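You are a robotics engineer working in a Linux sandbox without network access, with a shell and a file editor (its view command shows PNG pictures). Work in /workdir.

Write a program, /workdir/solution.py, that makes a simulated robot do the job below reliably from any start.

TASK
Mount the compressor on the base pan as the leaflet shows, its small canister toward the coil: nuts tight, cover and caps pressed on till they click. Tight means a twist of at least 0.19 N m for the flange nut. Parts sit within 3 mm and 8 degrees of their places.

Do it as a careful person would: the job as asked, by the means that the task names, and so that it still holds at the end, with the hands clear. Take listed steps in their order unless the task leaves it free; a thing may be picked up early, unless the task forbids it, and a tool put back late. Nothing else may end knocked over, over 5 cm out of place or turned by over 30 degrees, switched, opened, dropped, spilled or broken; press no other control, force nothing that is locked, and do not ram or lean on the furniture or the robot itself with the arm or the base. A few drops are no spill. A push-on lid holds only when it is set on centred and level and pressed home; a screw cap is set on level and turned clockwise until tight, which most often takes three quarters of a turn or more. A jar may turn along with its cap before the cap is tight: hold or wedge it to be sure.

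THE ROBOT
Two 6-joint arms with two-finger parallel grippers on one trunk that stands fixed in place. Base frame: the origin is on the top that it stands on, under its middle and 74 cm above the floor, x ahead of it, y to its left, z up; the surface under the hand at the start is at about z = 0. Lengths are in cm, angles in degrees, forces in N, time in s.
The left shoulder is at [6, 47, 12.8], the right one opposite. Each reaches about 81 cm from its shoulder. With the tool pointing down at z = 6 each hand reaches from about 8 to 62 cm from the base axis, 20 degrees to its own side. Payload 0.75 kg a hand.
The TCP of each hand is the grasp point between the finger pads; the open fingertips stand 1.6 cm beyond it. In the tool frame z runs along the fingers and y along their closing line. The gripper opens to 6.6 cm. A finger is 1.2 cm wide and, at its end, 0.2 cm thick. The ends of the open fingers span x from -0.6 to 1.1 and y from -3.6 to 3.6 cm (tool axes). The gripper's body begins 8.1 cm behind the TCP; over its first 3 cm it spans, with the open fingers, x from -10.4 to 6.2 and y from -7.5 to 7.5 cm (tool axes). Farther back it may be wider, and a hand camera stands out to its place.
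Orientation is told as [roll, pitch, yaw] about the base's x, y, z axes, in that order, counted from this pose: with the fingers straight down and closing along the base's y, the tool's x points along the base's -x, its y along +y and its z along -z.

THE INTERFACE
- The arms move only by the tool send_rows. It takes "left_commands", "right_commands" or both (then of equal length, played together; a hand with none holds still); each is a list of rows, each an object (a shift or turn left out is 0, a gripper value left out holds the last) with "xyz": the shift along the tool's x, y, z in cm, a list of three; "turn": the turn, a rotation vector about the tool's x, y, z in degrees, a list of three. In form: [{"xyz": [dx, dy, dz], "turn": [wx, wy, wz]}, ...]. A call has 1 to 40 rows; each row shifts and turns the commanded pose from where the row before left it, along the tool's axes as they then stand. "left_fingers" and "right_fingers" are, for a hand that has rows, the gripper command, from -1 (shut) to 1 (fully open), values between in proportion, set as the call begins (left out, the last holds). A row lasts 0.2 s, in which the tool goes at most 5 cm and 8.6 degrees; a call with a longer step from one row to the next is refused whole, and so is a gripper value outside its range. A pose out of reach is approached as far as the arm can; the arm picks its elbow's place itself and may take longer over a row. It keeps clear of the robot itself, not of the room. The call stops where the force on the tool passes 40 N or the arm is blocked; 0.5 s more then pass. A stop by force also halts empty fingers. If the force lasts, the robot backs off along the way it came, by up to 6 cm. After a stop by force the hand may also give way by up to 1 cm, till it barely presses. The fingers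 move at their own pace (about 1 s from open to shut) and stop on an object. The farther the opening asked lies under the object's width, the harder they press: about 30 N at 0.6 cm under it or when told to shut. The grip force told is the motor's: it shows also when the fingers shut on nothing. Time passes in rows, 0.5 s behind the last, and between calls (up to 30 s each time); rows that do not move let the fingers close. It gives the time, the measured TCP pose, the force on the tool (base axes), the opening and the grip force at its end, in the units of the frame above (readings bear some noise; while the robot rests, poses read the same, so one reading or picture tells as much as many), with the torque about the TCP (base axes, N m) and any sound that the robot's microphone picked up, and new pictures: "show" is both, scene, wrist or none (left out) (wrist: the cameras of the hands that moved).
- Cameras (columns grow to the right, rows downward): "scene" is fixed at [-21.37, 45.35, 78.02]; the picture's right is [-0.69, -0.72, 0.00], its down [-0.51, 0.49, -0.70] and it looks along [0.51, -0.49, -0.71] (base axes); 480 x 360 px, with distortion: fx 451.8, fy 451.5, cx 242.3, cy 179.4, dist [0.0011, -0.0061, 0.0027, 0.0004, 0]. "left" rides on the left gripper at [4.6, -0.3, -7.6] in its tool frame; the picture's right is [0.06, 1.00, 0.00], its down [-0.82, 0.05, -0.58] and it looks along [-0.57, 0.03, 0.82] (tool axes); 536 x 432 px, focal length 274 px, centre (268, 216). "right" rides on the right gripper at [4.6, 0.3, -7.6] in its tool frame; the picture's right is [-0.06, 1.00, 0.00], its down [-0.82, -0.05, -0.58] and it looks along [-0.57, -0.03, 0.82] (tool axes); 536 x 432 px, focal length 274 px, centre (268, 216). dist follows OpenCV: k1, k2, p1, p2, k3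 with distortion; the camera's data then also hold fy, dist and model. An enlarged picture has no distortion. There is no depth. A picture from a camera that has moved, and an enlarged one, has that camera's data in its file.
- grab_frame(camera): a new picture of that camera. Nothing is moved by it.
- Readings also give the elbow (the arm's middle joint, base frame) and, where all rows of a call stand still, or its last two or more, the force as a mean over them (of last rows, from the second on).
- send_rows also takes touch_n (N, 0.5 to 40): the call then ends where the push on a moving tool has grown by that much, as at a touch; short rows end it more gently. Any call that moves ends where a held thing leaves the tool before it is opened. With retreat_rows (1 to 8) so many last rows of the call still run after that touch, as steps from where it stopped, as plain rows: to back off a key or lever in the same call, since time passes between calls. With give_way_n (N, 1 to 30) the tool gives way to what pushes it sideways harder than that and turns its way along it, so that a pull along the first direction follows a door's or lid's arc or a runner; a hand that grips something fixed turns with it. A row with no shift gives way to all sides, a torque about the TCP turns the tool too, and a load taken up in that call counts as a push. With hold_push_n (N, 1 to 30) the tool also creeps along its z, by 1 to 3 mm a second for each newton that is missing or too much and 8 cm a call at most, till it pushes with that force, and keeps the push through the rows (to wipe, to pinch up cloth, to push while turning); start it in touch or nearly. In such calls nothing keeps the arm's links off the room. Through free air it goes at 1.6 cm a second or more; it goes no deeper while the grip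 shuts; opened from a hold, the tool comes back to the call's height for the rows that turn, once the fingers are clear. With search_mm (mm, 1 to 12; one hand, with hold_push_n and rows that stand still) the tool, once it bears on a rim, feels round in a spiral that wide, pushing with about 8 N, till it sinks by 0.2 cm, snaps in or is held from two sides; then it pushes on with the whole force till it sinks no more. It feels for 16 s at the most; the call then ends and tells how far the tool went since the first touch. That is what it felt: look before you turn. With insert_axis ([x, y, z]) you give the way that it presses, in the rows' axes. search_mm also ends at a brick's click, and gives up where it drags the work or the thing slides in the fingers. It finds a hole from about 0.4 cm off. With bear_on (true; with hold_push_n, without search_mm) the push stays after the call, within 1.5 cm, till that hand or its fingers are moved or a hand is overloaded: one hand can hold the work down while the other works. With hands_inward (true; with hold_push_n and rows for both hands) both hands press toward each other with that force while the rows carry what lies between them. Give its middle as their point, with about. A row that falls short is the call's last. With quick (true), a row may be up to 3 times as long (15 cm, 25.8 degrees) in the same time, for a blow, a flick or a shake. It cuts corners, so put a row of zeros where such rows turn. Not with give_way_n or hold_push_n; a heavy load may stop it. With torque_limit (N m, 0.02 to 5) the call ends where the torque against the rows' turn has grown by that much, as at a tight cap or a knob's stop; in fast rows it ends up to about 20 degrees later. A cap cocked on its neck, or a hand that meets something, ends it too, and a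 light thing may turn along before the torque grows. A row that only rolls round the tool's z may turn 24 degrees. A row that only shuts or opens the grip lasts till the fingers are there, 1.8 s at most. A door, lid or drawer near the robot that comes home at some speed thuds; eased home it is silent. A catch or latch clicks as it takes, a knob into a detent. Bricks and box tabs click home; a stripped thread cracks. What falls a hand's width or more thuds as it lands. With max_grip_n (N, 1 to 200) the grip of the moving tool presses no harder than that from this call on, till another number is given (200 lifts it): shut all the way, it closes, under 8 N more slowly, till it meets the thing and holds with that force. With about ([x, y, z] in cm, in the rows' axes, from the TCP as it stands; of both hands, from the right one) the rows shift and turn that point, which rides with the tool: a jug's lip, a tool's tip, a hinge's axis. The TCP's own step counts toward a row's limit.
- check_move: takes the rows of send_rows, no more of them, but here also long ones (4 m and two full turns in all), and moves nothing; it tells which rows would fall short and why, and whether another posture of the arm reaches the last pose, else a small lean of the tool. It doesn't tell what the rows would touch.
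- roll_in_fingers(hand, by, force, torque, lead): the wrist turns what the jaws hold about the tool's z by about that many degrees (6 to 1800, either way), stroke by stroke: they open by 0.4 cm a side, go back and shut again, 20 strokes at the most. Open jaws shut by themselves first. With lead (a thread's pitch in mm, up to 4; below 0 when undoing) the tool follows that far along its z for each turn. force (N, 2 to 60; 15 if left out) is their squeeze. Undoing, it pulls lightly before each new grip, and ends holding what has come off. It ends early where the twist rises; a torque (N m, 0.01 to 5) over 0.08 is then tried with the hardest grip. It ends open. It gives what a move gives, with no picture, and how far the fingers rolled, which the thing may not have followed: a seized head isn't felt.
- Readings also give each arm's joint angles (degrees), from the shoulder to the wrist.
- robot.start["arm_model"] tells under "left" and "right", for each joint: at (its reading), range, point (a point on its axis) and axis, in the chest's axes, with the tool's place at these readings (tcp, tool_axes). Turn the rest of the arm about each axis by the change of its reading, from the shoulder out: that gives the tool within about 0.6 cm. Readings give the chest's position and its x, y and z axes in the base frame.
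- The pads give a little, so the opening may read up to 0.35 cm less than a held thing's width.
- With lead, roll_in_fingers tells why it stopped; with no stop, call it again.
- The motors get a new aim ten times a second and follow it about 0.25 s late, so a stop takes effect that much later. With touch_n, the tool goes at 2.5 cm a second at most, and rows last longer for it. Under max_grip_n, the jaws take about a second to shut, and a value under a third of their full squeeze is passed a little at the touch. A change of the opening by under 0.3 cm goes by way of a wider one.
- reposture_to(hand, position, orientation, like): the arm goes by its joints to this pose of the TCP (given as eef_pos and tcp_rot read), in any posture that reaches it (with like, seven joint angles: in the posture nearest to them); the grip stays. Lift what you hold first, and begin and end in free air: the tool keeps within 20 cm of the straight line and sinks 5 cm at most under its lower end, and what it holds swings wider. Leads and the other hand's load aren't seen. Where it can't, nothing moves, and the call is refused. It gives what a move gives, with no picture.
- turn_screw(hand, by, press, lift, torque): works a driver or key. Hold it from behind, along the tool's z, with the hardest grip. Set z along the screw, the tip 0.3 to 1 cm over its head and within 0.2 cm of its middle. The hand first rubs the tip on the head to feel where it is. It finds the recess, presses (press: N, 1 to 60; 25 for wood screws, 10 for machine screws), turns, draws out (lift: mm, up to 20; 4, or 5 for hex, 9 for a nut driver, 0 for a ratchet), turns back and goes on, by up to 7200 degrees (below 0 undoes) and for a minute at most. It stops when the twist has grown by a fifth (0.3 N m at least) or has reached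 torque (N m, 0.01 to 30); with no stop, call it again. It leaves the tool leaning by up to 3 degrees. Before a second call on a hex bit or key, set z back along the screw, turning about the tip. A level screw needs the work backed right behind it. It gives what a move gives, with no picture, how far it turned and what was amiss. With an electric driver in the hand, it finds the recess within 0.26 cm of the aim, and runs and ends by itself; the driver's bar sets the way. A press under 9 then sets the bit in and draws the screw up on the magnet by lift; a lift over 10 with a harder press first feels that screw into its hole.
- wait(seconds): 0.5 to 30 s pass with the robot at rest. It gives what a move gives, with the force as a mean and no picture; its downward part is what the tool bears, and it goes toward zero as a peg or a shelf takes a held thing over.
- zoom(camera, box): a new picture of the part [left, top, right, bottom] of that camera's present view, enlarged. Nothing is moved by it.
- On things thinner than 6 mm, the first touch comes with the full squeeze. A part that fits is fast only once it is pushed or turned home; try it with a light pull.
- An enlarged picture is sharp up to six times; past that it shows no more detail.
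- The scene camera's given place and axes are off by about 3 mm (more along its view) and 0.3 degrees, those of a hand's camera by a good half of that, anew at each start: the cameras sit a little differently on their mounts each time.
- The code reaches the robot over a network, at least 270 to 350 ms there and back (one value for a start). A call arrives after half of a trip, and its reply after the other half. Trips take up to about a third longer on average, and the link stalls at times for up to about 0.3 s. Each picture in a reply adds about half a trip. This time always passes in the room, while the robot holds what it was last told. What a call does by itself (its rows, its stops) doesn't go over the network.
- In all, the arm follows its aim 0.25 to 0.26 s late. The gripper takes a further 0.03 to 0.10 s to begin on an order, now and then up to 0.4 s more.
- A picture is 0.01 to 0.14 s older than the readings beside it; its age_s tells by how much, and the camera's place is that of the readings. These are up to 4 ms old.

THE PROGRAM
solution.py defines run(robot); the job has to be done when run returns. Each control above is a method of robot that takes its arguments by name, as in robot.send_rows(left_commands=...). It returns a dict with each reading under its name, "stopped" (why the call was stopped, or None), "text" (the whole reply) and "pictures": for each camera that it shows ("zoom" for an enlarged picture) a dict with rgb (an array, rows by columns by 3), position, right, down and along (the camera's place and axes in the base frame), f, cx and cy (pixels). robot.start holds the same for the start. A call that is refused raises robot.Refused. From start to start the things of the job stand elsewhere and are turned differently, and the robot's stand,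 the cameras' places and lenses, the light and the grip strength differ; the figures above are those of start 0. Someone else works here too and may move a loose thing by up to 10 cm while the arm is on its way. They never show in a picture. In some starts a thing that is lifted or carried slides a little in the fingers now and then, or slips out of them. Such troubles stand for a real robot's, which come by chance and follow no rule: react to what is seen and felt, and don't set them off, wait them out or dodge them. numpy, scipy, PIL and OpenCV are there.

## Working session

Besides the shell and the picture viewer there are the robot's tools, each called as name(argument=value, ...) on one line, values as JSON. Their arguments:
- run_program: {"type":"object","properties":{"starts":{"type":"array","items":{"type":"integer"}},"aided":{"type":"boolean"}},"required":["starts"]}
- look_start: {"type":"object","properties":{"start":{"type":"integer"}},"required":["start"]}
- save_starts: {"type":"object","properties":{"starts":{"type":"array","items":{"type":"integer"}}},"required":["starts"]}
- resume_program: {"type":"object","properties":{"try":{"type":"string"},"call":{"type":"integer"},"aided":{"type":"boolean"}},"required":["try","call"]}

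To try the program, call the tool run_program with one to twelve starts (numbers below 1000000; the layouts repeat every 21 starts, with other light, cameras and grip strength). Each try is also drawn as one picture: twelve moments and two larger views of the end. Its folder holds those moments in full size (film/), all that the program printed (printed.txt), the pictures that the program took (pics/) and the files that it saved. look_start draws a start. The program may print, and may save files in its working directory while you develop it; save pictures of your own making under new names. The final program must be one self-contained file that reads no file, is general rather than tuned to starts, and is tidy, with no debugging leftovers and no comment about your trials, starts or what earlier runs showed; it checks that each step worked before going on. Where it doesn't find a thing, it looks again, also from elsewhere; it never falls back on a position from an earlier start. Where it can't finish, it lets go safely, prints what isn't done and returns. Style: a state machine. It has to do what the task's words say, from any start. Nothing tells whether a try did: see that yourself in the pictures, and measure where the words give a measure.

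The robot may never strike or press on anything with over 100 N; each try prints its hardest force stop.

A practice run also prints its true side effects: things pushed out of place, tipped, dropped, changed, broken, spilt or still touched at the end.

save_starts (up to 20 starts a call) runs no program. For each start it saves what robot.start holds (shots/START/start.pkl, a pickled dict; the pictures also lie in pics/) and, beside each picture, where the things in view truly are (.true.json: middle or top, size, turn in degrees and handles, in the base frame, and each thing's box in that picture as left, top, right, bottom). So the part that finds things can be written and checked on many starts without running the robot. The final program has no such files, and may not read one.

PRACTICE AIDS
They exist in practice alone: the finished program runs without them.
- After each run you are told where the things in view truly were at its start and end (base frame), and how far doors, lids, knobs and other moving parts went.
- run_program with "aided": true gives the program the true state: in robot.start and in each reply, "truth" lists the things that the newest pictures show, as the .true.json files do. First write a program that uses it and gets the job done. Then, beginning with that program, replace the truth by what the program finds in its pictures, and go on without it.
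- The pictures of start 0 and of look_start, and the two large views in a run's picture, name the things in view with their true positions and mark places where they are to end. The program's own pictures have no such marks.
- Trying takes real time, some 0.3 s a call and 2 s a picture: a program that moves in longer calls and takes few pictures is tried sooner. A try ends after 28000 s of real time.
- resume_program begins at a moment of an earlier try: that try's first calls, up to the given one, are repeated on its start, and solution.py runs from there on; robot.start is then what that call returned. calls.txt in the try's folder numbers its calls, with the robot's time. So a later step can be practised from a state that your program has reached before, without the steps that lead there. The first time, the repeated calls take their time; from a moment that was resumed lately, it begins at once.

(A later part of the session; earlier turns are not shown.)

View /workdir/tmp/m.png

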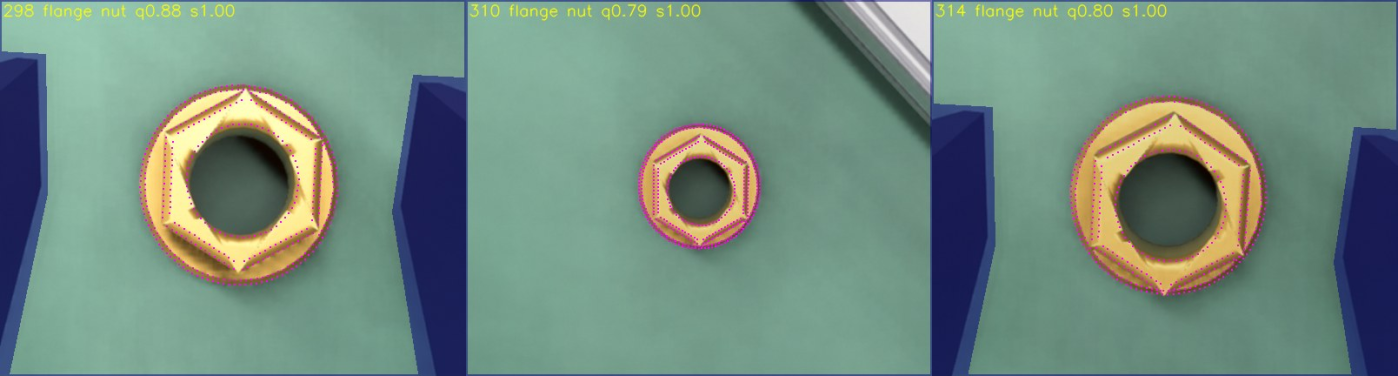

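```bash
cd /workdir && wc -l src/*.py && cat src/a_geometry.py src/b_fit.py
```

```text
  170 src/a_geometry.py
  231 src/b_fit.py
  154 src/c_models.py
  248 src/d_arm.py
   80 src/e_estimate.py
  352 src/f_scene.py
  211 src/g_plan.py
  361 src/h_job.py
 1807 total
"""Mounts a compressor on its base pan with two soft-jointed arms.

Lengths are in cm and angles in degrees, unless a name says otherwise. A pose is a 4 x 4 matrix.
The arms' readings are off by millimetres and degrees, so the program calibrates both arms from
its own pictures and measures each part and each seat from close by before it acts on them.
"""
import copy
import itertools
import re
from collections import Counter, defaultdict
from contextlib import suppress
from dataclasses import dataclass

import cv2
import numpy as np
from scipy import ndimage
from scipy.linalg import block_diag
from scipy.spatial import ConvexHull

HANDS = ("left", "right")
ORIGIN, UP = np.zeros(3), np.array([0.0, 0.0, 1.0])


# ---------------------------------------------------------------- poses

def rotation(vector):
    return cv2.Rodrigues(np.radians(np.asarray(vector, float)))[0]


def rotation_vector(matrix):
    skew = np.array([matrix[2, 1] - matrix[1, 2], matrix[0, 2] - matrix[2, 0], matrix[1, 0] - matrix[0, 1]]) / 2
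    sine, cosine = np.linalg.norm(skew), (np.trace(matrix[:3, :3]) - 1) / 2
    if cosine < -0.9:
        return np.degrees(cv2.Rodrigues(np.array(matrix[:3, :3]))[0].ravel())
    return skew * np.degrees(np.arctan2(sine, cosine) / max(sine, 1e-15))


def frame(place=(0, 0, 0), axes=np.eye(3)):
    pose = np.eye(4)
    pose[:3, :3], pose[:3, 3] = axes[:3, :3], place
    return pose


def shift(x=0.0, y=0.0, z=0.0):
    return frame((x, y, z))


def turn(x=0.0, y=0.0, z=0.0):
    return frame(axes=rotation((x, y, z)))


def inverse(pose):
    return frame(-pose[:3, 3] @ pose[:3, :3], pose[:3, :3].T)


def apply(pose, points):
    return np.asarray(points, float) @ pose[:3, :3].T + pose[:3, 3]


def small_pose(step):
    """The pose for a step of three shifts and a rotation vector."""
    return frame(step[:3], rotation(step[3:]))


def step_of(pose):
    return np.r_[pose[:3, 3], rotation_vector(pose)]


def nudge(pose, step):
    """A pose shifted along, and turned in its place about, the axes that it is given in."""
    return frame(pose[:3, 3] + step[:3], rotation(step[3:]) @ pose[:3, :3])


def gap(start, end):
    """The nudge that leads from one pose to another."""
    return np.r_[end[:3, 3] - start[:3, 3], rotation_vector(end[:3, :3] @ start[:3, :3].T)]


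def twice(pose):
    """The matrix that carries a step from a pose's axes into those that the pose is given in."""
    return np.kron(np.eye(2), pose[:3, :3])


def wrap(angle, period=360.0):
    return (angle + period / 2) % period - period / 2


def bearing(vector):
    return np.degrees(np.arctan2(vector[1], vector[0]))


def yaw_of(pose):
    return bearing(pose[:3, 0])


def tilt_of(pose):
    return np.degrees(np.arccos(np.clip(pose[2, 2], -1, 1)))


def upright(place, yaw=0.0):
    return frame(place, rotation((0, 0, yaw)))


def apart(a, b):
    """The distance between two places as seen from above."""
    return float(np.hypot(a[0] - b[0], a[1] - b[1]))


def camera_of(picture):
    left, _, right = np.linalg.svd(np.array([picture["right"], picture["down"], picture["along"]]).T)
    return frame(picture["position"], left @ right)


def circle(radius, z=0.0, x=0.0, y=0.0, count=20):
    angles = np.arange(count) * 2 * np.pi / count
    return np.c_[x + radius * np.cos(angles), y + radius * np.sin(angles), np.full(count, z)]


def rectangle(x0, x1, y0, y1, z):
    return np.array([[x0, y0, z], [x1, y0, z], [x1, y1, z], [x0, y1, z]], float)


def cylinder(radius, z0, z1, x=0.0, y=0.0, count=16):
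    return np.r_[circle(radius, z0, x, y, count), circle(radius, z1, x, y, count)]


def box(x0, x1, y0, y1, z0, z1):
    return np.r_[rectangle(x0, x1, y0, y1, z0), rectangle(x0, x1, y0, y1, z1)]


def swollen(corners, margin):
    return (corners[:, None] + box(*(-margin, margin) * 3)).reshape(-1, 3)


def skin(corners, spacing):
    """Points all over the surface of a convex body."""
    count = int(2 * np.ptp(corners, axis=0).max() / spacing) + 1
    shares = np.array([(i, j, count - i - j) for i in range(count + 1) for j in range(count + 1 - i)]) / count
    points = (shares @ corners[ConvexHull(corners).simplices]).reshape(-1, 3)
    return np.r_[corners, points[np.unique(np.rint(points / spacing), axis=0, return_index=True)[1]]]


class Solid:
    """A convex body, given by its corners."""

    def __init__(self, corners):
        hull = ConvexHull(corners)
        self.corners, self.planes = hull.points[hull.vertices], np.unique(hull.equations.round(6), axis=0)
        self.middle = self.corners.mean(axis=0)
        self.radius = np.linalg.norm(self.corners - self.middle, axis=1).max()

    def at(self, pose):
        moved, normals = copy.copy(self), self.planes[:, :3] @ pose[:3, :3].T
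        moved.corners, moved.middle = apply(pose, self.corners), apply(pose, self.middle)
        moved.planes = np.c_[normals, self.planes[:, 3] - normals @ pose[:3, 3]]
        return moved

    def distance(self, points):
        """A lower bound of each point's distance; it is below zero inside."""
        return (points @ self.planes[:, :3].T + self.planes[:, 3]).max(axis=-1)

    def hides(self, points, eye, margin=-0.02):
        start = points @ self.planes[:, :3].T + self.planes[:, 3] - margin
        slope = (eye - points) @ self.planes[:, :3].T
        crossing = -start / np.where(slope == 0, 1e-12, slope)
        enter = np.where(slope < 0, crossing, 0).max(axis=1)
        leave = np.where(slope >= 0, crossing, 1).min(axis=1)
        return enter < leave


# ---------------------------------------------------------------- fitting shapes to pictures

class Shape:
    """The edges by which a thing shows in a picture, and the solids that it is made of."""

    def __init__(self, spacing=0.1):
        self.spacing = spacing
        self.points = self.tangents = self.facings = np.zeros((0, 3))
        self.barrels, self.solids = [], []

    def add(self, points, tangents, facings=0.0):
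        self.points, self.tangents = np.r_[self.points, points], np.r_[self.tangents, tangents]
        self.facings = np.r_[self.facings, facings * np.ones_like(points)]
        return self

    def ring(self, radius, z, x=0.0, y=0.0, side=0):
        """A level circle; with a side of 1 or -1 only its near or its far half shows."""
        outward = circle(1.0, count=max(16, int(2 * np.pi * radius / self.spacing)))
        return self.add(radius * outward + (x, y, z), np.cross(UP, outward), side * outward)

    def line(self, start, end, count=0):
        start, way = np.array(start, float), np.subtract(end, start)
        length = np.linalg.norm(way)
        count = count or max(3, int(length / self.spacing))
        return self.add(start + np.outer((np.arange(count) + 1) / (count + 1), way), np.tile(way / length, (count, 1)))

    def loop(self, corners):
        for start, end in zip(corners, np.roll(corners, 1, axis=0)):
            self.line(start, end)
        return self

    def barrel(self, radius, z0, z1, x=0.0, y=0.0):
        """An upright cylinder that shows by its two sides."""
        self.barrels.append((radius, z0, z1, x, y))
        return self.solid(cylinder(radius, z0, z1, x, y))

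    def solid(self, corners):
        self.solids.append(Solid(corners))
        return self

    def edges(self, eye):
        """The points and tangents of the edges that are seen from a place."""
        facing = (self.facings * (eye - self.points)).sum(axis=1) >= 0
        points, tangents = [self.points[facing]], [self.tangents[facing]]
        for radius, z0, z1, x, y in self.barrels:
            heights = np.linspace(z0, z1, max(3, int((z1 - z0) / self.spacing / 2)) + 2)[1:-1]
            distance = apart(eye, (x, y))
            for side in (-1, 1) if distance > radius + 0.12 * abs(eye[2] - z1) else ():
                angle = np.arctan2(eye[1] - y, eye[0] - x) + side * np.arccos(radius / distance)
                points.append([x + radius * np.cos(angle), y + radius * np.sin(angle), 0] + np.outer(heights, UP))
                tangents.append(np.tile(UP, (len(heights), 1)))
        points, tangents = np.concatenate(points), np.concatenate(tangents)
        seen = np.ones(len(points), bool)
        for solid in self.solids:
            seen &= ~solid.hides(points, eye)
        return points[seen], tangents[seen]


@dataclass
class Stance:
    """How an arm stood when its camera took a picture."""
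    arm: "Arm"
    joints: np.ndarray
    load: float

    @property
    def camera(self):
        return self.arm.true_frames(self.joints, self.load)[-1] @ self.arm.mount


class View(Stance):
    """A picture of a hand's camera, with what is known to stand in front of things in it."""

    def __init__(self, picture, arm):
        super().__init__(arm, arm.joints, arm.load)
        self.stance = Stance(arm, self.joints, self.load)
        self.rgb = np.asarray(picture["rgb"], np.float32)
        self.smooth = cv2.GaussianBlur(self.rgb, (0, 0), 0.8)
        self.f, self.centre = picture["f"], np.array([picture["cx"], picture["cy"]]) - 0.5
        self.clear = np.zeros(self.rgb.shape[:2], np.uint8)
        self.clear[2:-2, 2:-2] = 1
        self.blockers = []

    def project(self, points):
        return self.centre + self.f * points[..., :2] / np.maximum(points[..., 2:], 0.3)

    def on_level(self, pixels, z):
        """Where the rays of some pixels come down to a height."""
        flat, camera = (np.asarray(pixels, float) - self.centre) / self.f, self.camera
        rays = np.concatenate([flat, np.ones_like(flat[..., :1])], axis=-1) @ camera[:3, :3].T
        return camera[:3, 3] + rays * (z - camera[2, 3]) / np.minimum(rays[..., 2:], -1e-3)

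    def hide(self, corners):
        """Masks a convex body, given by its corners in the camera's frame."""
        ahead, behind = corners[corners[:, 2] > 0.5], corners[corners[:, 2] <= 0.5][:, None]
        if len(ahead):
            cut = ahead + (behind - ahead) * (0.5 - ahead[:, 2:]) / (behind - ahead)[..., 2:]
            pixels = self.project(np.r_[ahead, cut.reshape(-1, 3)])
            cv2.fillConvexPoly(self.clear, cv2.convexHull(pixels.round().astype(np.int32)), 0)

    @staticmethod
    def at(image, pixels):
        index = np.rint(pixels).astype(int)
        return image[index[..., 1].clip(0, image.shape[0] - 1), index[..., 0].clip(0, image.shape[1] - 1)]

    def trace(self, shape, pose):
        """A shape's edges at a pose in the camera's frame: points, pixels and normals."""
        points, tangents = shape.edges(inverse(pose)[:3, 3])
        points, tangents = apply(pose, points), tangents @ pose[:3, :3].T
        seen = points[:, 2] > 1
        for solid in self.blockers:
            seen &= ~solid.hides(points, np.zeros(3), 0.06)
        pixels = self.project(points[seen])
        along = self.project(points[seen] + 0.01 * tangents[seen]) - pixels
        return points[seen], pixels, along[:, ::-1] * (1, -1) / (np.linalg.norm(along, axis=1, keepdims=True) + 1e-12)

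    def edge_maps(self, cell):
        """How much each pixel looks like an edge, for each of twelve directions."""
        blur = max(0.8, cell / 2)
        image = cv2.GaussianBlur(self.rgb, (0, 0), blur)
        gx, gy = (cv2.Sobel(image, cv2.CV_32F, *axis) * (blur + 0.5) / 8 for axis in ((1, 0), (0, 1)))
        xx, xy, yy = ((a * b).sum(axis=2) for a, b in ((gx, gx), (gx, gy), (gy, gy)))
        maps = []
        for angle in np.arange(12) * np.pi / 12:
            c, s = np.float32(np.cos(angle)), np.float32(np.sin(angle))
            share = (c * c * xx + 2 * c * s * xy + s * s * yy) / (xx + yy + 1e-3)
            maps.append(np.where(self.clear, share ** 4 * (xx + yy) / (xx + yy + 60), np.float32(0.25)))
        return np.array(maps)

    def variants(self, shape, pose, steps, cell):
        """Those of some nudges of a pose that differ in more than their place in the picture."""
        marks = shape.points[::1 + len(shape.points) // 20]
        ray, poses, looks = apply(pose, marks).mean(axis=0), [], np.full((1, len(marks), 2), np.inf)
        for step in steps:
            variant = nudge(pose, step)
            middle = apply(variant, marks).mean(axis=0)
            variant = frame(ray * (middle @ ray) / (ray @ ray) - middle) @ variant
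            look = self.project(apply(variant, marks))
            if np.square(looks - look).mean(axis=(1, 2)).min() > cell ** 2:
                poses, looks = poses + [variant], np.r_[looks, [look]]
        return poses

    def search(self, shape, guesses, covariance, keep):
        """Slides variants of each guess across the picture; gives the best matches, each with its guess."""
        steps = np.random.default_rng(0).multivariate_normal(np.zeros(6), 1.5 * covariance, 20 + 400 // len(guesses))
        steps[0] = 0
        scatter = self.project(np.array([apply(nudge(guesses[0], step), shape.points.mean(axis=0)) for step in steps]))
        span = np.clip(2.5 * scatter.std(axis=0).max(), 3, 150)
        cell = max(1.0, span / 18)
        ticks = np.arange(-np.ceil(span / cell), np.ceil(span / cell) + 1) * cell
        offsets = np.stack(np.meshgrid(ticks, ticks), axis=-1).reshape(-1, 2)
        maps, found = self.edge_maps(cell), []
        for guess in guesses:
            for pose in self.variants(shape, guess, steps, cell):
                points, pixels, normals = self.trace(shape, pose)
                if len(points) < 8:
                    continue
                some = slice(None, None, 1 + len(points) // 150)
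                layer = np.rint(np.arctan2(normals[some, 1], normals[some, 0]) * 12 / np.pi).astype(int) % 12
                index = np.rint(pixels[some] + offsets[:, None]).astype(int)
                scores = maps[layer, index[..., 1].clip(0, maps.shape[1] - 1), index[..., 0].clip(0, maps.shape[2] - 1)]
                scores = scores.mean(axis=1) - 0.03 * (offsets ** 2).sum(axis=1) / span ** 2
                found.append((scores.max(), shift(*offsets[scores.argmax()] * points[:, 2].mean() / self.f) @ pose, guess))
        return [match[1:] for match in sorted(found, key=lambda match: -match[0])[:keep]]

    def nearest_edges(self, pixels, normals, reach):
        """How far along its normal each pixel lies from an edge, and how clear that edge is."""
        steps = np.arange(-reach - 2, reach + 3)
        along = normals[:, ::-1] * (1, -1)
        profile = 0
        for side in (-1.5, 0, 1.5):
            grid = (pixels + side * along)[:, None] + steps[:, None] * normals[:, None]
            profile = profile + cv2.remap(self.smooth, grid.astype(np.float32), None, cv2.INTER_LINEAR,
                                          borderMode=cv2.BORDER_REPLICATE) / 3
        slope = np.linalg.norm(profile[:, 2:] - profile[:, :-2], axis=2) / 2
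        before, here, after = slope[:, :-2], slope[:, 1:-1], slope[:, 2:]
        merit = (here >= before) * (here > after) * np.sqrt(here) * np.exp(-(steps[2:-2] / reach) ** 2)
        best = np.arange(len(pixels)), merit.argmax(axis=1)
        bend = np.minimum(before[best] - 2 * here[best] + after[best], -1e-6)
        offsets = steps[2:-2][best[1]] + np.clip((before[best] - after[best]) / (2 * bend), -0.5, 0.5)
        return offsets, (merit[best] > 0) * here[best] ** 2 / (here[best] ** 2 + 9)

    def refine(self, shape, pose, guess, covariance):
        """Draws a pose onto the picture's edges, while its covariance holds it to the guess."""
        firmness = np.linalg.inv(covariance)
        scale = self.f / max(apply(pose, shape.points.mean(axis=0))[2], 3)
        noise = max(0.5, 0.009 * scale)
        for width in (10, 7, 5, 4, 3, 3, 3):
            points, pixels, normals = self.trace(shape, pose)
            shown = self.at(self.clear, pixels) > 0
            if shown.sum() < 8:
                return Fit(self.stance, pose, guess)
            points, pixels, normals = points[shown], pixels[shown], normals[shown]
            offsets, clarity = self.nearest_edges(pixels, normals, int(np.ceil(width * noise)))
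            pull = np.c_[normals, -(normals * points[:, :2]).sum(axis=1) / points[:, 2]] * self.f / points[:, 2:]
            slopes = np.c_[pull, np.radians(np.cross(points - pose[:3, 3], pull))]
            worth = min(1.0, 30 / len(points), shape.spacing * scale / 3) / noise ** 2
            strain, step = firmness @ gap(pose, guess), np.zeros(6)
            for _ in range(5):
                weights = worth * clarity / (1 + ((offsets - slopes @ step) / (0.35 * width * noise)) ** 2) ** 2
                normal, right = slopes.T @ (weights[:, None] * slopes), slopes.T @ (weights * offsets)
                step = np.linalg.solve(normal + firmness, right + strain)
            pose = nudge(pose, step)
        quality = np.mean(clarity * (np.abs(offsets - slopes @ step) < 2 * noise))
        whole = len(shape.edges(inverse(pose)[:3, 3])[0])
        return Fit(self.stance, pose, guess, quality, len(points) / max(whole, len(points)), normal, right - normal @ step)

    def fit(self, shape, guesses, covariance, keep=4):
        """The best fit of a shape near any of some poses in the camera's frame."""
        fits = [self.refine(shape, pose, guess, covariance) for pose, guess in self.search(shape, guesses, covariance, keep)]
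        return max(fits, key=lambda fit: fit.quality * np.sqrt(fit.shown), default=Fit(self.stance, guesses[0], guesses[0]))


@dataclass
class Fit:
    """A shape's pose in a camera's frame, with the normal equations that the edges give for it."""
    stance: Stance
    pose: np.ndarray
    guess: np.ndarray
    quality: float = 0.0
    shown: float = 0.0
    normal: np.ndarray = None
    right: np.ndarray = None

    def shows(self, kind):
        return self.quality > kind.least_quality and self.shown > 0.25

    def or_better(self, other, lead):
        return other if other.quality > self.quality + lead else self
```

```bash
cd /workdir && cat src/c_models.py src/d_arm.py
```

```text
# ---------------------------------------------------------------- the things of the job

FEET = [apply(turn(z=angle), (5.8, 0, 0)) for angle in (60, 180, 300)]
STUDS = [foot + (-2, 0, 0) for foot in FEET]
PAN_FLOOR, STUD_TOP, FOOT_THICKNESS, PIPE_TOP = 0.3, 3.2, 0.26, 12.8
SHELL_PIPE, CANISTER_PIPE, THREAD = 1.93, 4.66, 0.7
FINGERTIP = 1.65
PINCH = np.array([0.25, 0.0, FINGERTIP - 0.45])


def pan_shape():
    shape = Shape(0.25).loop(rectangle(-10, 10, -12, 12, 0)).loop(rectangle(-10, 10, -12, 12, 1.4))
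    shape.loop(rectangle(-9.71, 9.71, -11.71, 11.71, 1.4)).solid(box(-10, 10, -12, 12, 0, PAN_FLOOR))
    for wall in ((-10, -9.71, -12, 12), (9.71, 10, -12, 12), (-10, 10, -12, -11.71), (-10, 10, 11.71, 12)):
        shape.solid(box(*wall, 0, 1.4))
    shape.loop(rectangle(7, 9.5, -9.7, 9.7, 7.55)).line((7, -9.7, 0.57), (7, 9.7, 0.57))
    shape.solid(box(7, 9.5, -9.7, 9.7, 0.57, 7.55)).solid(box(7.9, 8.6, -11.2, 11.2, 1, 7))
    for x, y, _ in STUDS:
        shape.barrel(0.395, PAN_FLOOR, 3.0, x, y)
    return shape


def studs_shape(studs):
    shape = Shape(0.05)
    for x, y, _ in studs:
        shape.ring(0.305, STUD_TOP, x, y).ring(0.395, 3.0, x, y).barrel(0.395, PAN_FLOOR, 3.0, x, y)
    return shape


def pipes_shape():
    """The top of the compressor's shell, with both pipes."""
    shape = Shape(0.1).barrel(2.77, 7.7, 8.87).ring(2.77, 8.87)
    shape.spacing = 0.05
    for x, radius in ((SHELL_PIPE, 0.39), (CANISTER_PIPE, 0.485)):
        shape.ring(radius - 0.15, PIPE_TOP, x).barrel(radius, 9.4, PIPE_TOP - 0.15, x)
    shape.spacing = 0.1
    return shape


def crown_shape():
    """The compressor's top with its terminal block."""
    shape = pipes_shape().loop(rectangle(-1.71, 0.5, -2.05, 2.05, 9.77)).solid(box(-1.71, 0.5, -2.05, 2.05, 8.9, 9.77))
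    return shape.ring(0.97, 10.09, -0.6, 0.9).ring(0.69, 10.0, -0.6, -1.15).solid(cylinder(0.4, 10.3, 10.9, -0.6, -1.15, 6))


def compressor_shape():
    shape = crown_shape().ring(2.83, FOOT_THICKNESS).barrel(2.71, 0.5, 7.4).barrel(1.36, 4, 8.3, CANISTER_PIPE)
    for x, y, _ in FEET:
        leg = turn(z=bearing((x, y)))
        shape.ring(0.5, FOOT_THICKNESS, x, y).ring(1.28, FOOT_THICKNESS, x, y)
        shape.solid(cylinder(1.28, 0, FOOT_THICKNESS, x, y)).solid(apply(leg, box(0, 4.95, -0.85, 0.85, 0, FOOT_THICKNESS + 0.05)))
        for side in (-0.9, 0.9):
            shape.line(*apply(leg, [(2.9, side, FOOT_THICKNESS), (4.7, side, FOOT_THICKNESS)]))
    return shape


def rack_shape():
    shape = Shape(0.2).loop(rectangle(-1.8, 1.8, -7.5, 7.5, 0.8)).solid(box(-1.8, 1.8, -7.5, 7.5, 0, 0.8))
    for y in (-5, 0, 5):
        shape.ring(0.35, 1.45, 0, y).solid(cylinder(0.35, 0.8, 1.45, 0, y))
    for y in (-7.5, 7.5) * 3:  # the short ends weigh as much as the long sides
        shape.line((-1.8, y, 0.8), (1.8, y, 0.8))
    return shape


def leaflet_shape():
    sheet = np.array([(0, -21, 0.1), (0, 21, 0.1), (14.7, 21, 26.5), (14.7, -21, 26.5)])
    return Shape(0.5).loop(sheet).solid(np.r_[sheet, rectangle(0, 19.3, -21, 21, 0)])


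def drum_shape(radius, foot, shoulder):
    """A cylinder's outline."""
    return Shape(0.05).ring(radius, foot, side=1).barrel(radius, foot, shoulder).ring(radius, shoulder, side=-1)


def nut_shape():
    edge, top = circle(0.762, 0.92, count=6), circle(0.693, 1.0, count=6)
    shape = Shape(0.05).ring(0.892, 0.11).ring(0.851, 0.15).loop(edge).loop(top).ring(0.47, 1.0)
    return shape.solid(np.r_[edge * (1, 1, 0), edge, top]).solid(cylinder(0.872, 0, 0.13))


def cover_shape():
    bottom, top = rectangle(-1.48, 1.48, -2.42, 2.42, 0), rectangle(-1.48, 1.48, -2.42, 2.42, 2.34)
    shape = Shape(0.1).loop(bottom).loop(top).solid(np.r_[bottom, top])
    for start, end in zip(bottom, top):
        shape.line(start, end, 7)
    return shape


def fingers_shape(width):
    shape = Shape(0.05)
    for side in (-1, 1):
        def place(x, y, z):
            return x, side * (width / 2 + 0.02 + y), z

        shape.line(place(-0.226, 0, FINGERTIP), place(0.729, 0, FINGERTIP))
        shape.line(place(-0.226, 0, FINGERTIP), place(-1.274, 0.269, -1.5))
        shape.line(place(0.729, 0.33, FINGERTIP), place(1.285, 1.4, -1))
    return shape


def finger_corners(width):
    """The corners of the convex pieces of both fingers, in the tool's frame."""
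    tip, knuckle = rectangle(-0.25, 0.76, 0, 0.36, FINGERTIP), rectangle(-1.85, 1.8, 0.3, 2.3, -3)
    root, slide = rectangle(-2.9, 2.7, 0.55, 2.7, -4.7), rectangle(-2.9, 2.7, 0.55, 2.7, -7)
    return [piece * (1, side, 1) + (0, side * width / 2, 0)
            for piece in (np.r_[tip, knuckle], np.r_[knuckle, root, slide]) for side in (-1, 1)]


@dataclass(eq=False)
class Kind:
    """A kind of thing. Its frame has its origin under its middle, and the fingers' tips hold it so high over that."""
    name: str
    shape: Shape
    colour: str
    width: float
    height: float
    hold: float = 0.0
    period: float = 0.0
    load: float = 0.0
    least_quality: float = 0.5


GROMMET = Kind("grommet", drum_shape(1.187, 0.1, 1.52).ring(1.12, 1.6, side=1).ring(0.51, 1.6), "dark", 2.37, 1.6, 0.5)
NUT = Kind("flange nut", nut_shape(), "brass", 1.4, 1.0, 0.42, 60, least_quality=0.4)
PROTECTOR = Kind("overload protector", drum_shape(0.742, 0.1, 1.3), "pale", 1.47, 1.4, 0.58)
BLUE_CAP = Kind("blue cap", drum_shape(0.81, 0, 1.39).ring(0.71, 1.49, side=1), "blue", 1.62, 1.5, 0.5)
RED_CAP = Kind("red cap", drum_shape(0.71, 0, 1.39).ring(0.61, 1.49, side=1), "red", 1.42, 1.5, 0.5)
COVER = Kind("terminal cover", cover_shape(), "grey", 4.85, 2.4, 1.0, 180)
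COMPRESSOR = Kind("compressor", compressor_shape(), "dim", 5.6, PIPE_TOP, 6.3, 360, load=4.0, least_quality=0.43)
PAN = Kind("base pan", pan_shape(), "grey", 24, 7.8, period=360)
RACK = Kind("nut rack", rack_shape(), "pale", 15, 1.45, least_quality=0.45)
LEAFLET = Kind("leaflet", leaflet_shape(), "pale", 42, 26.5)


@dataclass(eq=False)
class Seat:
    """Where a part belongs, in its host's frame. It first meets the host at the mouth's height above that."""
    kind: Kind
    host: Kind
    pose: np.ndarray
    mouth: float = 0.0
    landmark: Shape = None
    threaded: bool = False
    clicks: bool = False


SEATS = [*(Seat(GROMMET, PAN, frame(stud + 0.45 * UP), 2.75, studs_shape([stud])) for stud in STUDS),
         Seat(COMPRESSOR, PAN, shift(-2, 0, 2.05), 1.15, studs_shape(STUDS)),
         *(Seat(NUT, PAN, frame(stud + 2.31 * UP), 1.15, studs_shape([stud]), threaded=True) for stud in STUDS),
         Seat(PROTECTOR, COMPRESSOR, shift(-0.6, 0.9, 9.7), 0.42, crown_shape()),
         Seat(COVER, COMPRESSOR, shift(-0.6, 0, 9.25), 1.5, crown_shape(), clicks=True),
         Seat(BLUE_CAP, COMPRESSOR, shift(CANISTER_PIPE, 0, 11.7), 1.1, pipes_shape(), clicks=True),
         Seat(RED_CAP, COMPRESSOR, shift(SHELL_PIPE, 0, 11.7), 1.1, pipes_shape(), clicks=True)]
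# ---------------------------------------------------------------- the arms

SHOULDERS = {"left": np.array([6.0, 47.0, 12.76]), "right": np.array([6.0, -47.0, 12.76])}
LINKS = ((0, 0, 0), (0, 0, 0), (6, 0, 30), (0, 0, 30), (0, 0, 0), (0, 0, 0))
JOINT_AXES = (2, 1, 1, 2, 1, 2)
HAND_LENGTH = 19.94
STIFFNESS = np.radians([43, 265, 227, 78, 37, 10.4])  # N m for each degree that a joint's command leads
JOINT_RANGE = np.array([[-170, -100, 26, -120, 12, -171], [170, 68, 166, 120, 124, 171]])
# What may be amiss with an arm: its joints' zeros, its stand, its hand, its sag and its sag under a load.
ERROR_SPREAD = np.r_[1.2, 0.6, 0.6, 3.5, 2.5, 3.5, 0.7, 0.7, 0.4, 0.15, 0.15, 0.01,
                     0.06, 0.06, 0.1, 0.2, 0.2, 0.01, 0.2, 0.2, 0.3, 0.08, 0.08, 0.13]


def joint_frames(joints):
    """The frames of the six joints and of the tool, counted from the shoulder."""
    frames = [np.eye(4)]
    for link, axis, angle in zip(LINKS, JOINT_AXES, joints):
        frames.append(frames[-1] @ frame(link, rotation(np.eye(3)[axis] * angle)))
    return frames[1:] + [frames[-1] @ shift(z=HAND_LENGTH)]


def joints_at(tool):
    """The joint angles for a tool pose counted from the shoulder; beyond reach the arm points to it."""
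    wrist = tool[:3, 3] - HAND_LENGTH * tool[:3, 2]
    upper, lower, crank = np.linalg.norm(LINKS[2]), LINKS[3][2], np.arctan2(LINKS[2][0], LINKS[2][2])
    bend = np.arccos(np.clip((wrist @ wrist - upper ** 2 - lower ** 2) / (2 * upper * lower), -1, 0.985))
    stoop = np.arctan2(np.hypot(*wrist[:2]), wrist[2]) - np.arctan2(lower * np.sin(bend), upper + lower * np.cos(bend))
    hand = (rotation((0, 0, bearing(wrist))) @ rotation((0, np.degrees(stoop + bend), 0))).T @ tool[:3, :3]
    return np.degrees([np.arctan2(wrist[1], wrist[0]), stoop - crank, bend + crank, np.arctan2(hand[1, 2], hand[0, 2]),
                       np.arccos(np.clip(hand[2, 2], -1, 1)), np.arctan2(hand[2, 1], -hand[2, 0])])


def sag_at(joints, load):
    """How far each joint hangs beyond its command under the arm's weight and a load."""
    frames = joint_frames(joints)
    levers = np.diff([frames[index][:3, 3] @ frames[0][:3, 0] for index in (1, 2, 3, 6)]) / 30
    sag = np.zeros(6)
    sag[[1, 2, 4]] = np.array([[0.85, 0.71, 0.33], [0, 0.47, 0.07], [0, 0, 0.57]]) @ levers
    sag[[1, 2, 4]] += 0.3 * load * np.cumsum(levers[::-1])[::-1] / STIFFNESS[[1, 2, 4]]
    return sag


def play_at(joints, load):
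    """How far each joint's command must lead before friction lets the joint move."""
    return np.array([0.29, 0.055 + 0.57 * sag_at(joints, load)[1], 0.57, 0.12, 0.14, 0.3])


def rows_through(poses):
    """Rows that lead from the first pose through the others, in the figures that the robot keeps."""
    rows, reached = [], poses[0]
    for pose in poses[1:]:
        step = step_of(inverse(reached) @ pose)
        rows.append({"xyz": step[:3].round(2).tolist(), "turn": step[3:].round(1).tolist()})
        reached = reached @ small_pose(rows[-1]["xyz"] + rows[-1]["turn"])
    return rows


def poses_along(start, end, pace):
    """The tool's poses after each row of an even move of the joints."""
    for count in itertools.count(1):
        poses = [joint_frames(joints)[-1] for joints in np.linspace(start, end, count + 1)]
        steps = np.array([step_of(inverse(before) @ after) for before, after in zip(poses, poses[1:])])
        if (np.linalg.norm(steps.reshape(-1, 2, 3), axis=2) < (pace, 8.2)).all():
            return poses[1:]


class Arm:
    """One arm: its readings, its errors as far as they are known, and the slack that friction leaves."""

    def __init__(self, robot, hand):
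        self.robot, self.hand, self.shoulder = robot, hand, SHOULDERS[hand]
        self.errors = np.zeros(len(ERROR_SPREAD))
        self.lead = self.slack = self.bias = np.zeros(6)
        self.load, self.held, self.clicked = 0.0, None, False
        self.read(robot.start)
        self.read_mount()

    def read(self, reply):
        roll, pitch, yaw = reply[f"{self.hand}_tcp_rot"]
        place = np.array(reply[f"{self.hand}_eef_pos"]) - self.shoulder
        self.joints = joints_at(nudge(upright(place, yaw) @ turn(y=pitch) @ turn(x=roll) @ turn(y=180), self.bias))
        self.width, self.reply = reply[f"{self.hand}_gripper_width"], reply
        for sound in re.findall(r"\b(snap|click|pop)\b", reply["text"].partition("heard:")[2].partition("\n")[0]):
            self.clicked = sound != "pop"

    def read_mount(self):
        """Takes the camera's place on the hand, as the robot tells it, from the last reply."""
        picture = self.reply["pictures"][self.hand]
        self.lens = picture["f"], np.array([picture["cx"], picture["cy"]]), np.array(picture["rgb"].shape[1::-1])
        self.told_mount = inverse(frame(self.shoulder) @ joint_frames(self.joints)[-1]) @ camera_of(picture)
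        self.mount = self.told_mount

    @property
    def holds(self):
        return self.held is not None and self.width > 0.5 * self.held.kind.width

    def held_solids(self):
        return self.held.kind.shape.solids if self.held else []

    def picture(self, window=None):
        """A picture taken at rest. From here on the readings are made to agree with the place that it gives."""
        self.read(self.robot.wait(seconds=0.5))
        if window is None:
            picture = self.robot.grab_frame(camera=self.hand)["pictures"][self.hand]
        else:
            picture = self.robot.zoom(camera=self.hand, box=window)["pictures"]["zoom"]
        tool = frame(-self.shoulder) @ camera_of(picture) @ inverse(self.told_mount)
        self.bias, self.joints = self.bias + gap(joint_frames(self.joints)[-1], tool), joints_at(tool)
        return picture

    @staticmethod
    def bending(joints, load):
        """How far each joint gives way for a unit of each of the six errors of sag."""
        levers = np.sin(np.radians(np.cumsum(joints[[1, 2, 4]]) + (11, 0, 0)))
        own, borne = np.cumsum((levers * (1, 0.5, 0.15))[::-1])[::-1], np.cumsum(levers[::-1])[::-1] * load
        bending = np.zeros((6, 6))
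        bending[[1, 2, 4]] = np.c_[np.diag(own), np.diag(borne)]
        return bending

    def true_frames(self, joints, load):
        stand = frame(self.shoulder) @ small_pose(self.errors[6:12])
        frames = joint_frames(joints + self.errors[:6] + self.bending(joints, load) @ self.errors[18:])
        return [stand @ pose for pose in frames[:-1] + [frames[-1] @ small_pose(self.errors[12:18])]]

    def slopes(self, joints, load, point):
        """How each error nudges a frame at a point that rides with the hand."""
        frames = self.true_frames(joints, load)

        def about(pose):
            axes = pose[:3, :3]
            return np.block([[axes, np.radians(np.cross(axes.T, point - pose[:3, 3]).T)], [np.zeros((3, 3)), axes]])

        by_joint = np.array([about(pose)[:, 3 + axis] for pose, axis in zip(frames, JOINT_AXES)]).T
        return np.c_[by_joint, about(frame(self.shoulder)), about(frames[-1]), by_joint @ self.bending(joints, load)]

    @property
    def tool(self):
        return self.true_frames(self.joints, self.load)[-1]

    def joints_for(self, tool):
        """The readings at which the tool truly has a pose."""
        stand = frame(self.shoulder) @ small_pose(self.errors[6:12])
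        joints = joints_at(inverse(stand) @ tool @ inverse(small_pose(self.errors[12:18]))) - self.errors[:6]
        return joints - self.bending(joints, self.load) @ self.errors[18:]

    def posture(self, tool, lean=0):
        """The joint angles for a tool pose that leans outward, and the more so where it would be out of reach."""
        axis = np.cross(tool[:3, 3] - self.shoulder, UP) / apart(tool[:3, 3], self.shoulder)
        for angle in range(lean, lean + 46):
            joints = self.joints_for(nudge(tool, np.r_[ORIGIN, angle * axis]))
            if joints[2] > JOINT_RANGE[0, 2] and joints[4] < JOINT_RANGE[1, 4]:
                break
        return np.clip(joints, *JOINT_RANGE)

    def line(self, start, end):
        """The joint angles along a straight line."""
        step = step_of(inverse(start) @ end)
        count = 1 + int(max(np.linalg.norm(step[:3]) / 1.5, np.linalg.norm(step[3:]) / 7))
        return [self.joints_for(start @ small_pose(step * share)) for share in np.linspace(0, 1, count + 1)[1:]]

    @property
    def play(self):
        return play_at(self.joints, self.load)

    @property
    def command(self):
        """The joint angles that the motors are taken to aim at."""
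        return self.joints - sag_at(self.joints, self.load) + self.slack

    def send(self, poses, slack=None, width=None, **options):
        """Leads the command through poses; tells whether all rows ran. The slack is that foreseen for their end."""
        if width is not None:
            options[f"{self.hand}_fingers"] = float(np.clip(width / 3.3 - 1, -1, 1))
        rows = rows_through([joint_frames(self.command)[-1]] + poses)
        for first in range(0, len(rows), 40):
            self.read(self.robot.send_rows(**{f"{self.hand}_commands": rows[first:first + 40]}, **options))
            if self.reply["stopped"] or "out of reach" in self.reply["text"]:
                self.lead = self.slack = np.zeros(6)
                return False
        ahead = joints_at(poses[-1]) + sag_at(self.joints, self.load) - self.joints
        self.lead, self.slack = self.lead - self.slack + ahead, np.clip(ahead, -self.play, self.play)
        if slack is not None:
            self.slack = np.where(np.abs(slack) > 0.9 * self.play, slack, self.slack)
        return True

    def follow(self, path, pace=3.0, **options):
        """Goes through joint angles at up to so many cm a row."""
        poses, command, slack, play = [], self.command, self.slack, play_at(path[-1], self.load)
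        for before, after in zip([self.joints] + path, path):
            slack = np.clip(slack + 10 * (after - before), -play, play)
            start, command = command, after - sag_at(after, self.load) + slack
            poses += poses_along(start, command, pace)
        return self.send(poses, slack, **options)

    def glide(self, way, **options):
        """Shifts the tool without turning it, with the further shift that takes up the joints' play."""
        start, command = joint_frames(self.joints)[-1][:3, 3], joint_frames(self.command)[-1]
        poses, joints, play = [], self.joints, self.play
        for goal in np.linspace(start, start + way, 2 + int(np.linalg.norm(way) / 0.35))[1:]:
            for _ in range(20):
                aim = joints_at(command) + sag_at(joints, self.load)
                reached = np.clip(joints, aim - play, aim + play)
                command = frame(0.6 * (goal - joint_frames(reached)[-1][:3, 3])) @ command
            poses, joints = poses + [command], reached
        return self.send(poses, aim - joints, **options)

    def lower(self, point, place, step=0.25, leeway=0.0):
        """Steers a point of the tool's frame down to a place; gives how far above it the point is held up."""
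        self.lead, way, lag = self.slack, place - apply(self.tool, point), 0.0
        while way[2] < -0.05 and lag < 0.2 + step / 2:
            aside = np.hypot(*way[:2]) + 1e-9
            gain = 0 if lag > 0.12 else np.interp(aside - leeway, (0, 0.1, 0.4), (0, 0.045, 0.3)) / aside
            down, height = np.clip(-way[2], min(step, 0.15), step), -way[2]
            moved = self.glide(way * (gain, gain, 0) - down * UP)
            way = place - apply(self.tool, point)
            lag = max(0, lag + 0.7 * down - height - way[2]) if moved else np.inf
        return -way[2]

    def bring(self, point, place):
        return self.glide(place - apply(self.tool, point))

    def rise(self, height):
        tool, lifts = self.tool, np.arange(0.25, height + 0.1, 0.25)
        return self.follow([self.posture(shift(z=lift) @ tool) for lift in lifts])

    def open(self, width, **options):
        self.send([joint_frames(self.command)[-1]] * 2, width=width, **options)

    def let_go(self, width):
        self.open(width)
        if self.held:
            self.held.grip, self.held, self.load = None, None, 0.0

    def set_lead(self, lead, rows=3):
        commands = self.command + np.linspace(0, lead - self.lead, rows + 1)[1:]
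        done = self.send([joint_frames(command)[-1] for command in commands])
        self.slack = np.clip(self.lead, -self.play, self.play)
        return done

    def push(self, point, force):
        """Strains the joints just so that a point of the tool's frame pushes with a force."""
        torques = np.degrees(force @ self.slopes(self.joints, self.load, apply(self.tool, point))[:3, :6]) / 100
        return self.set_lead(torques / STIFFNESS + np.tanh(torques / 0.5) * self.play)

    def relax(self):
        return self.set_lead(np.zeros(6))
```

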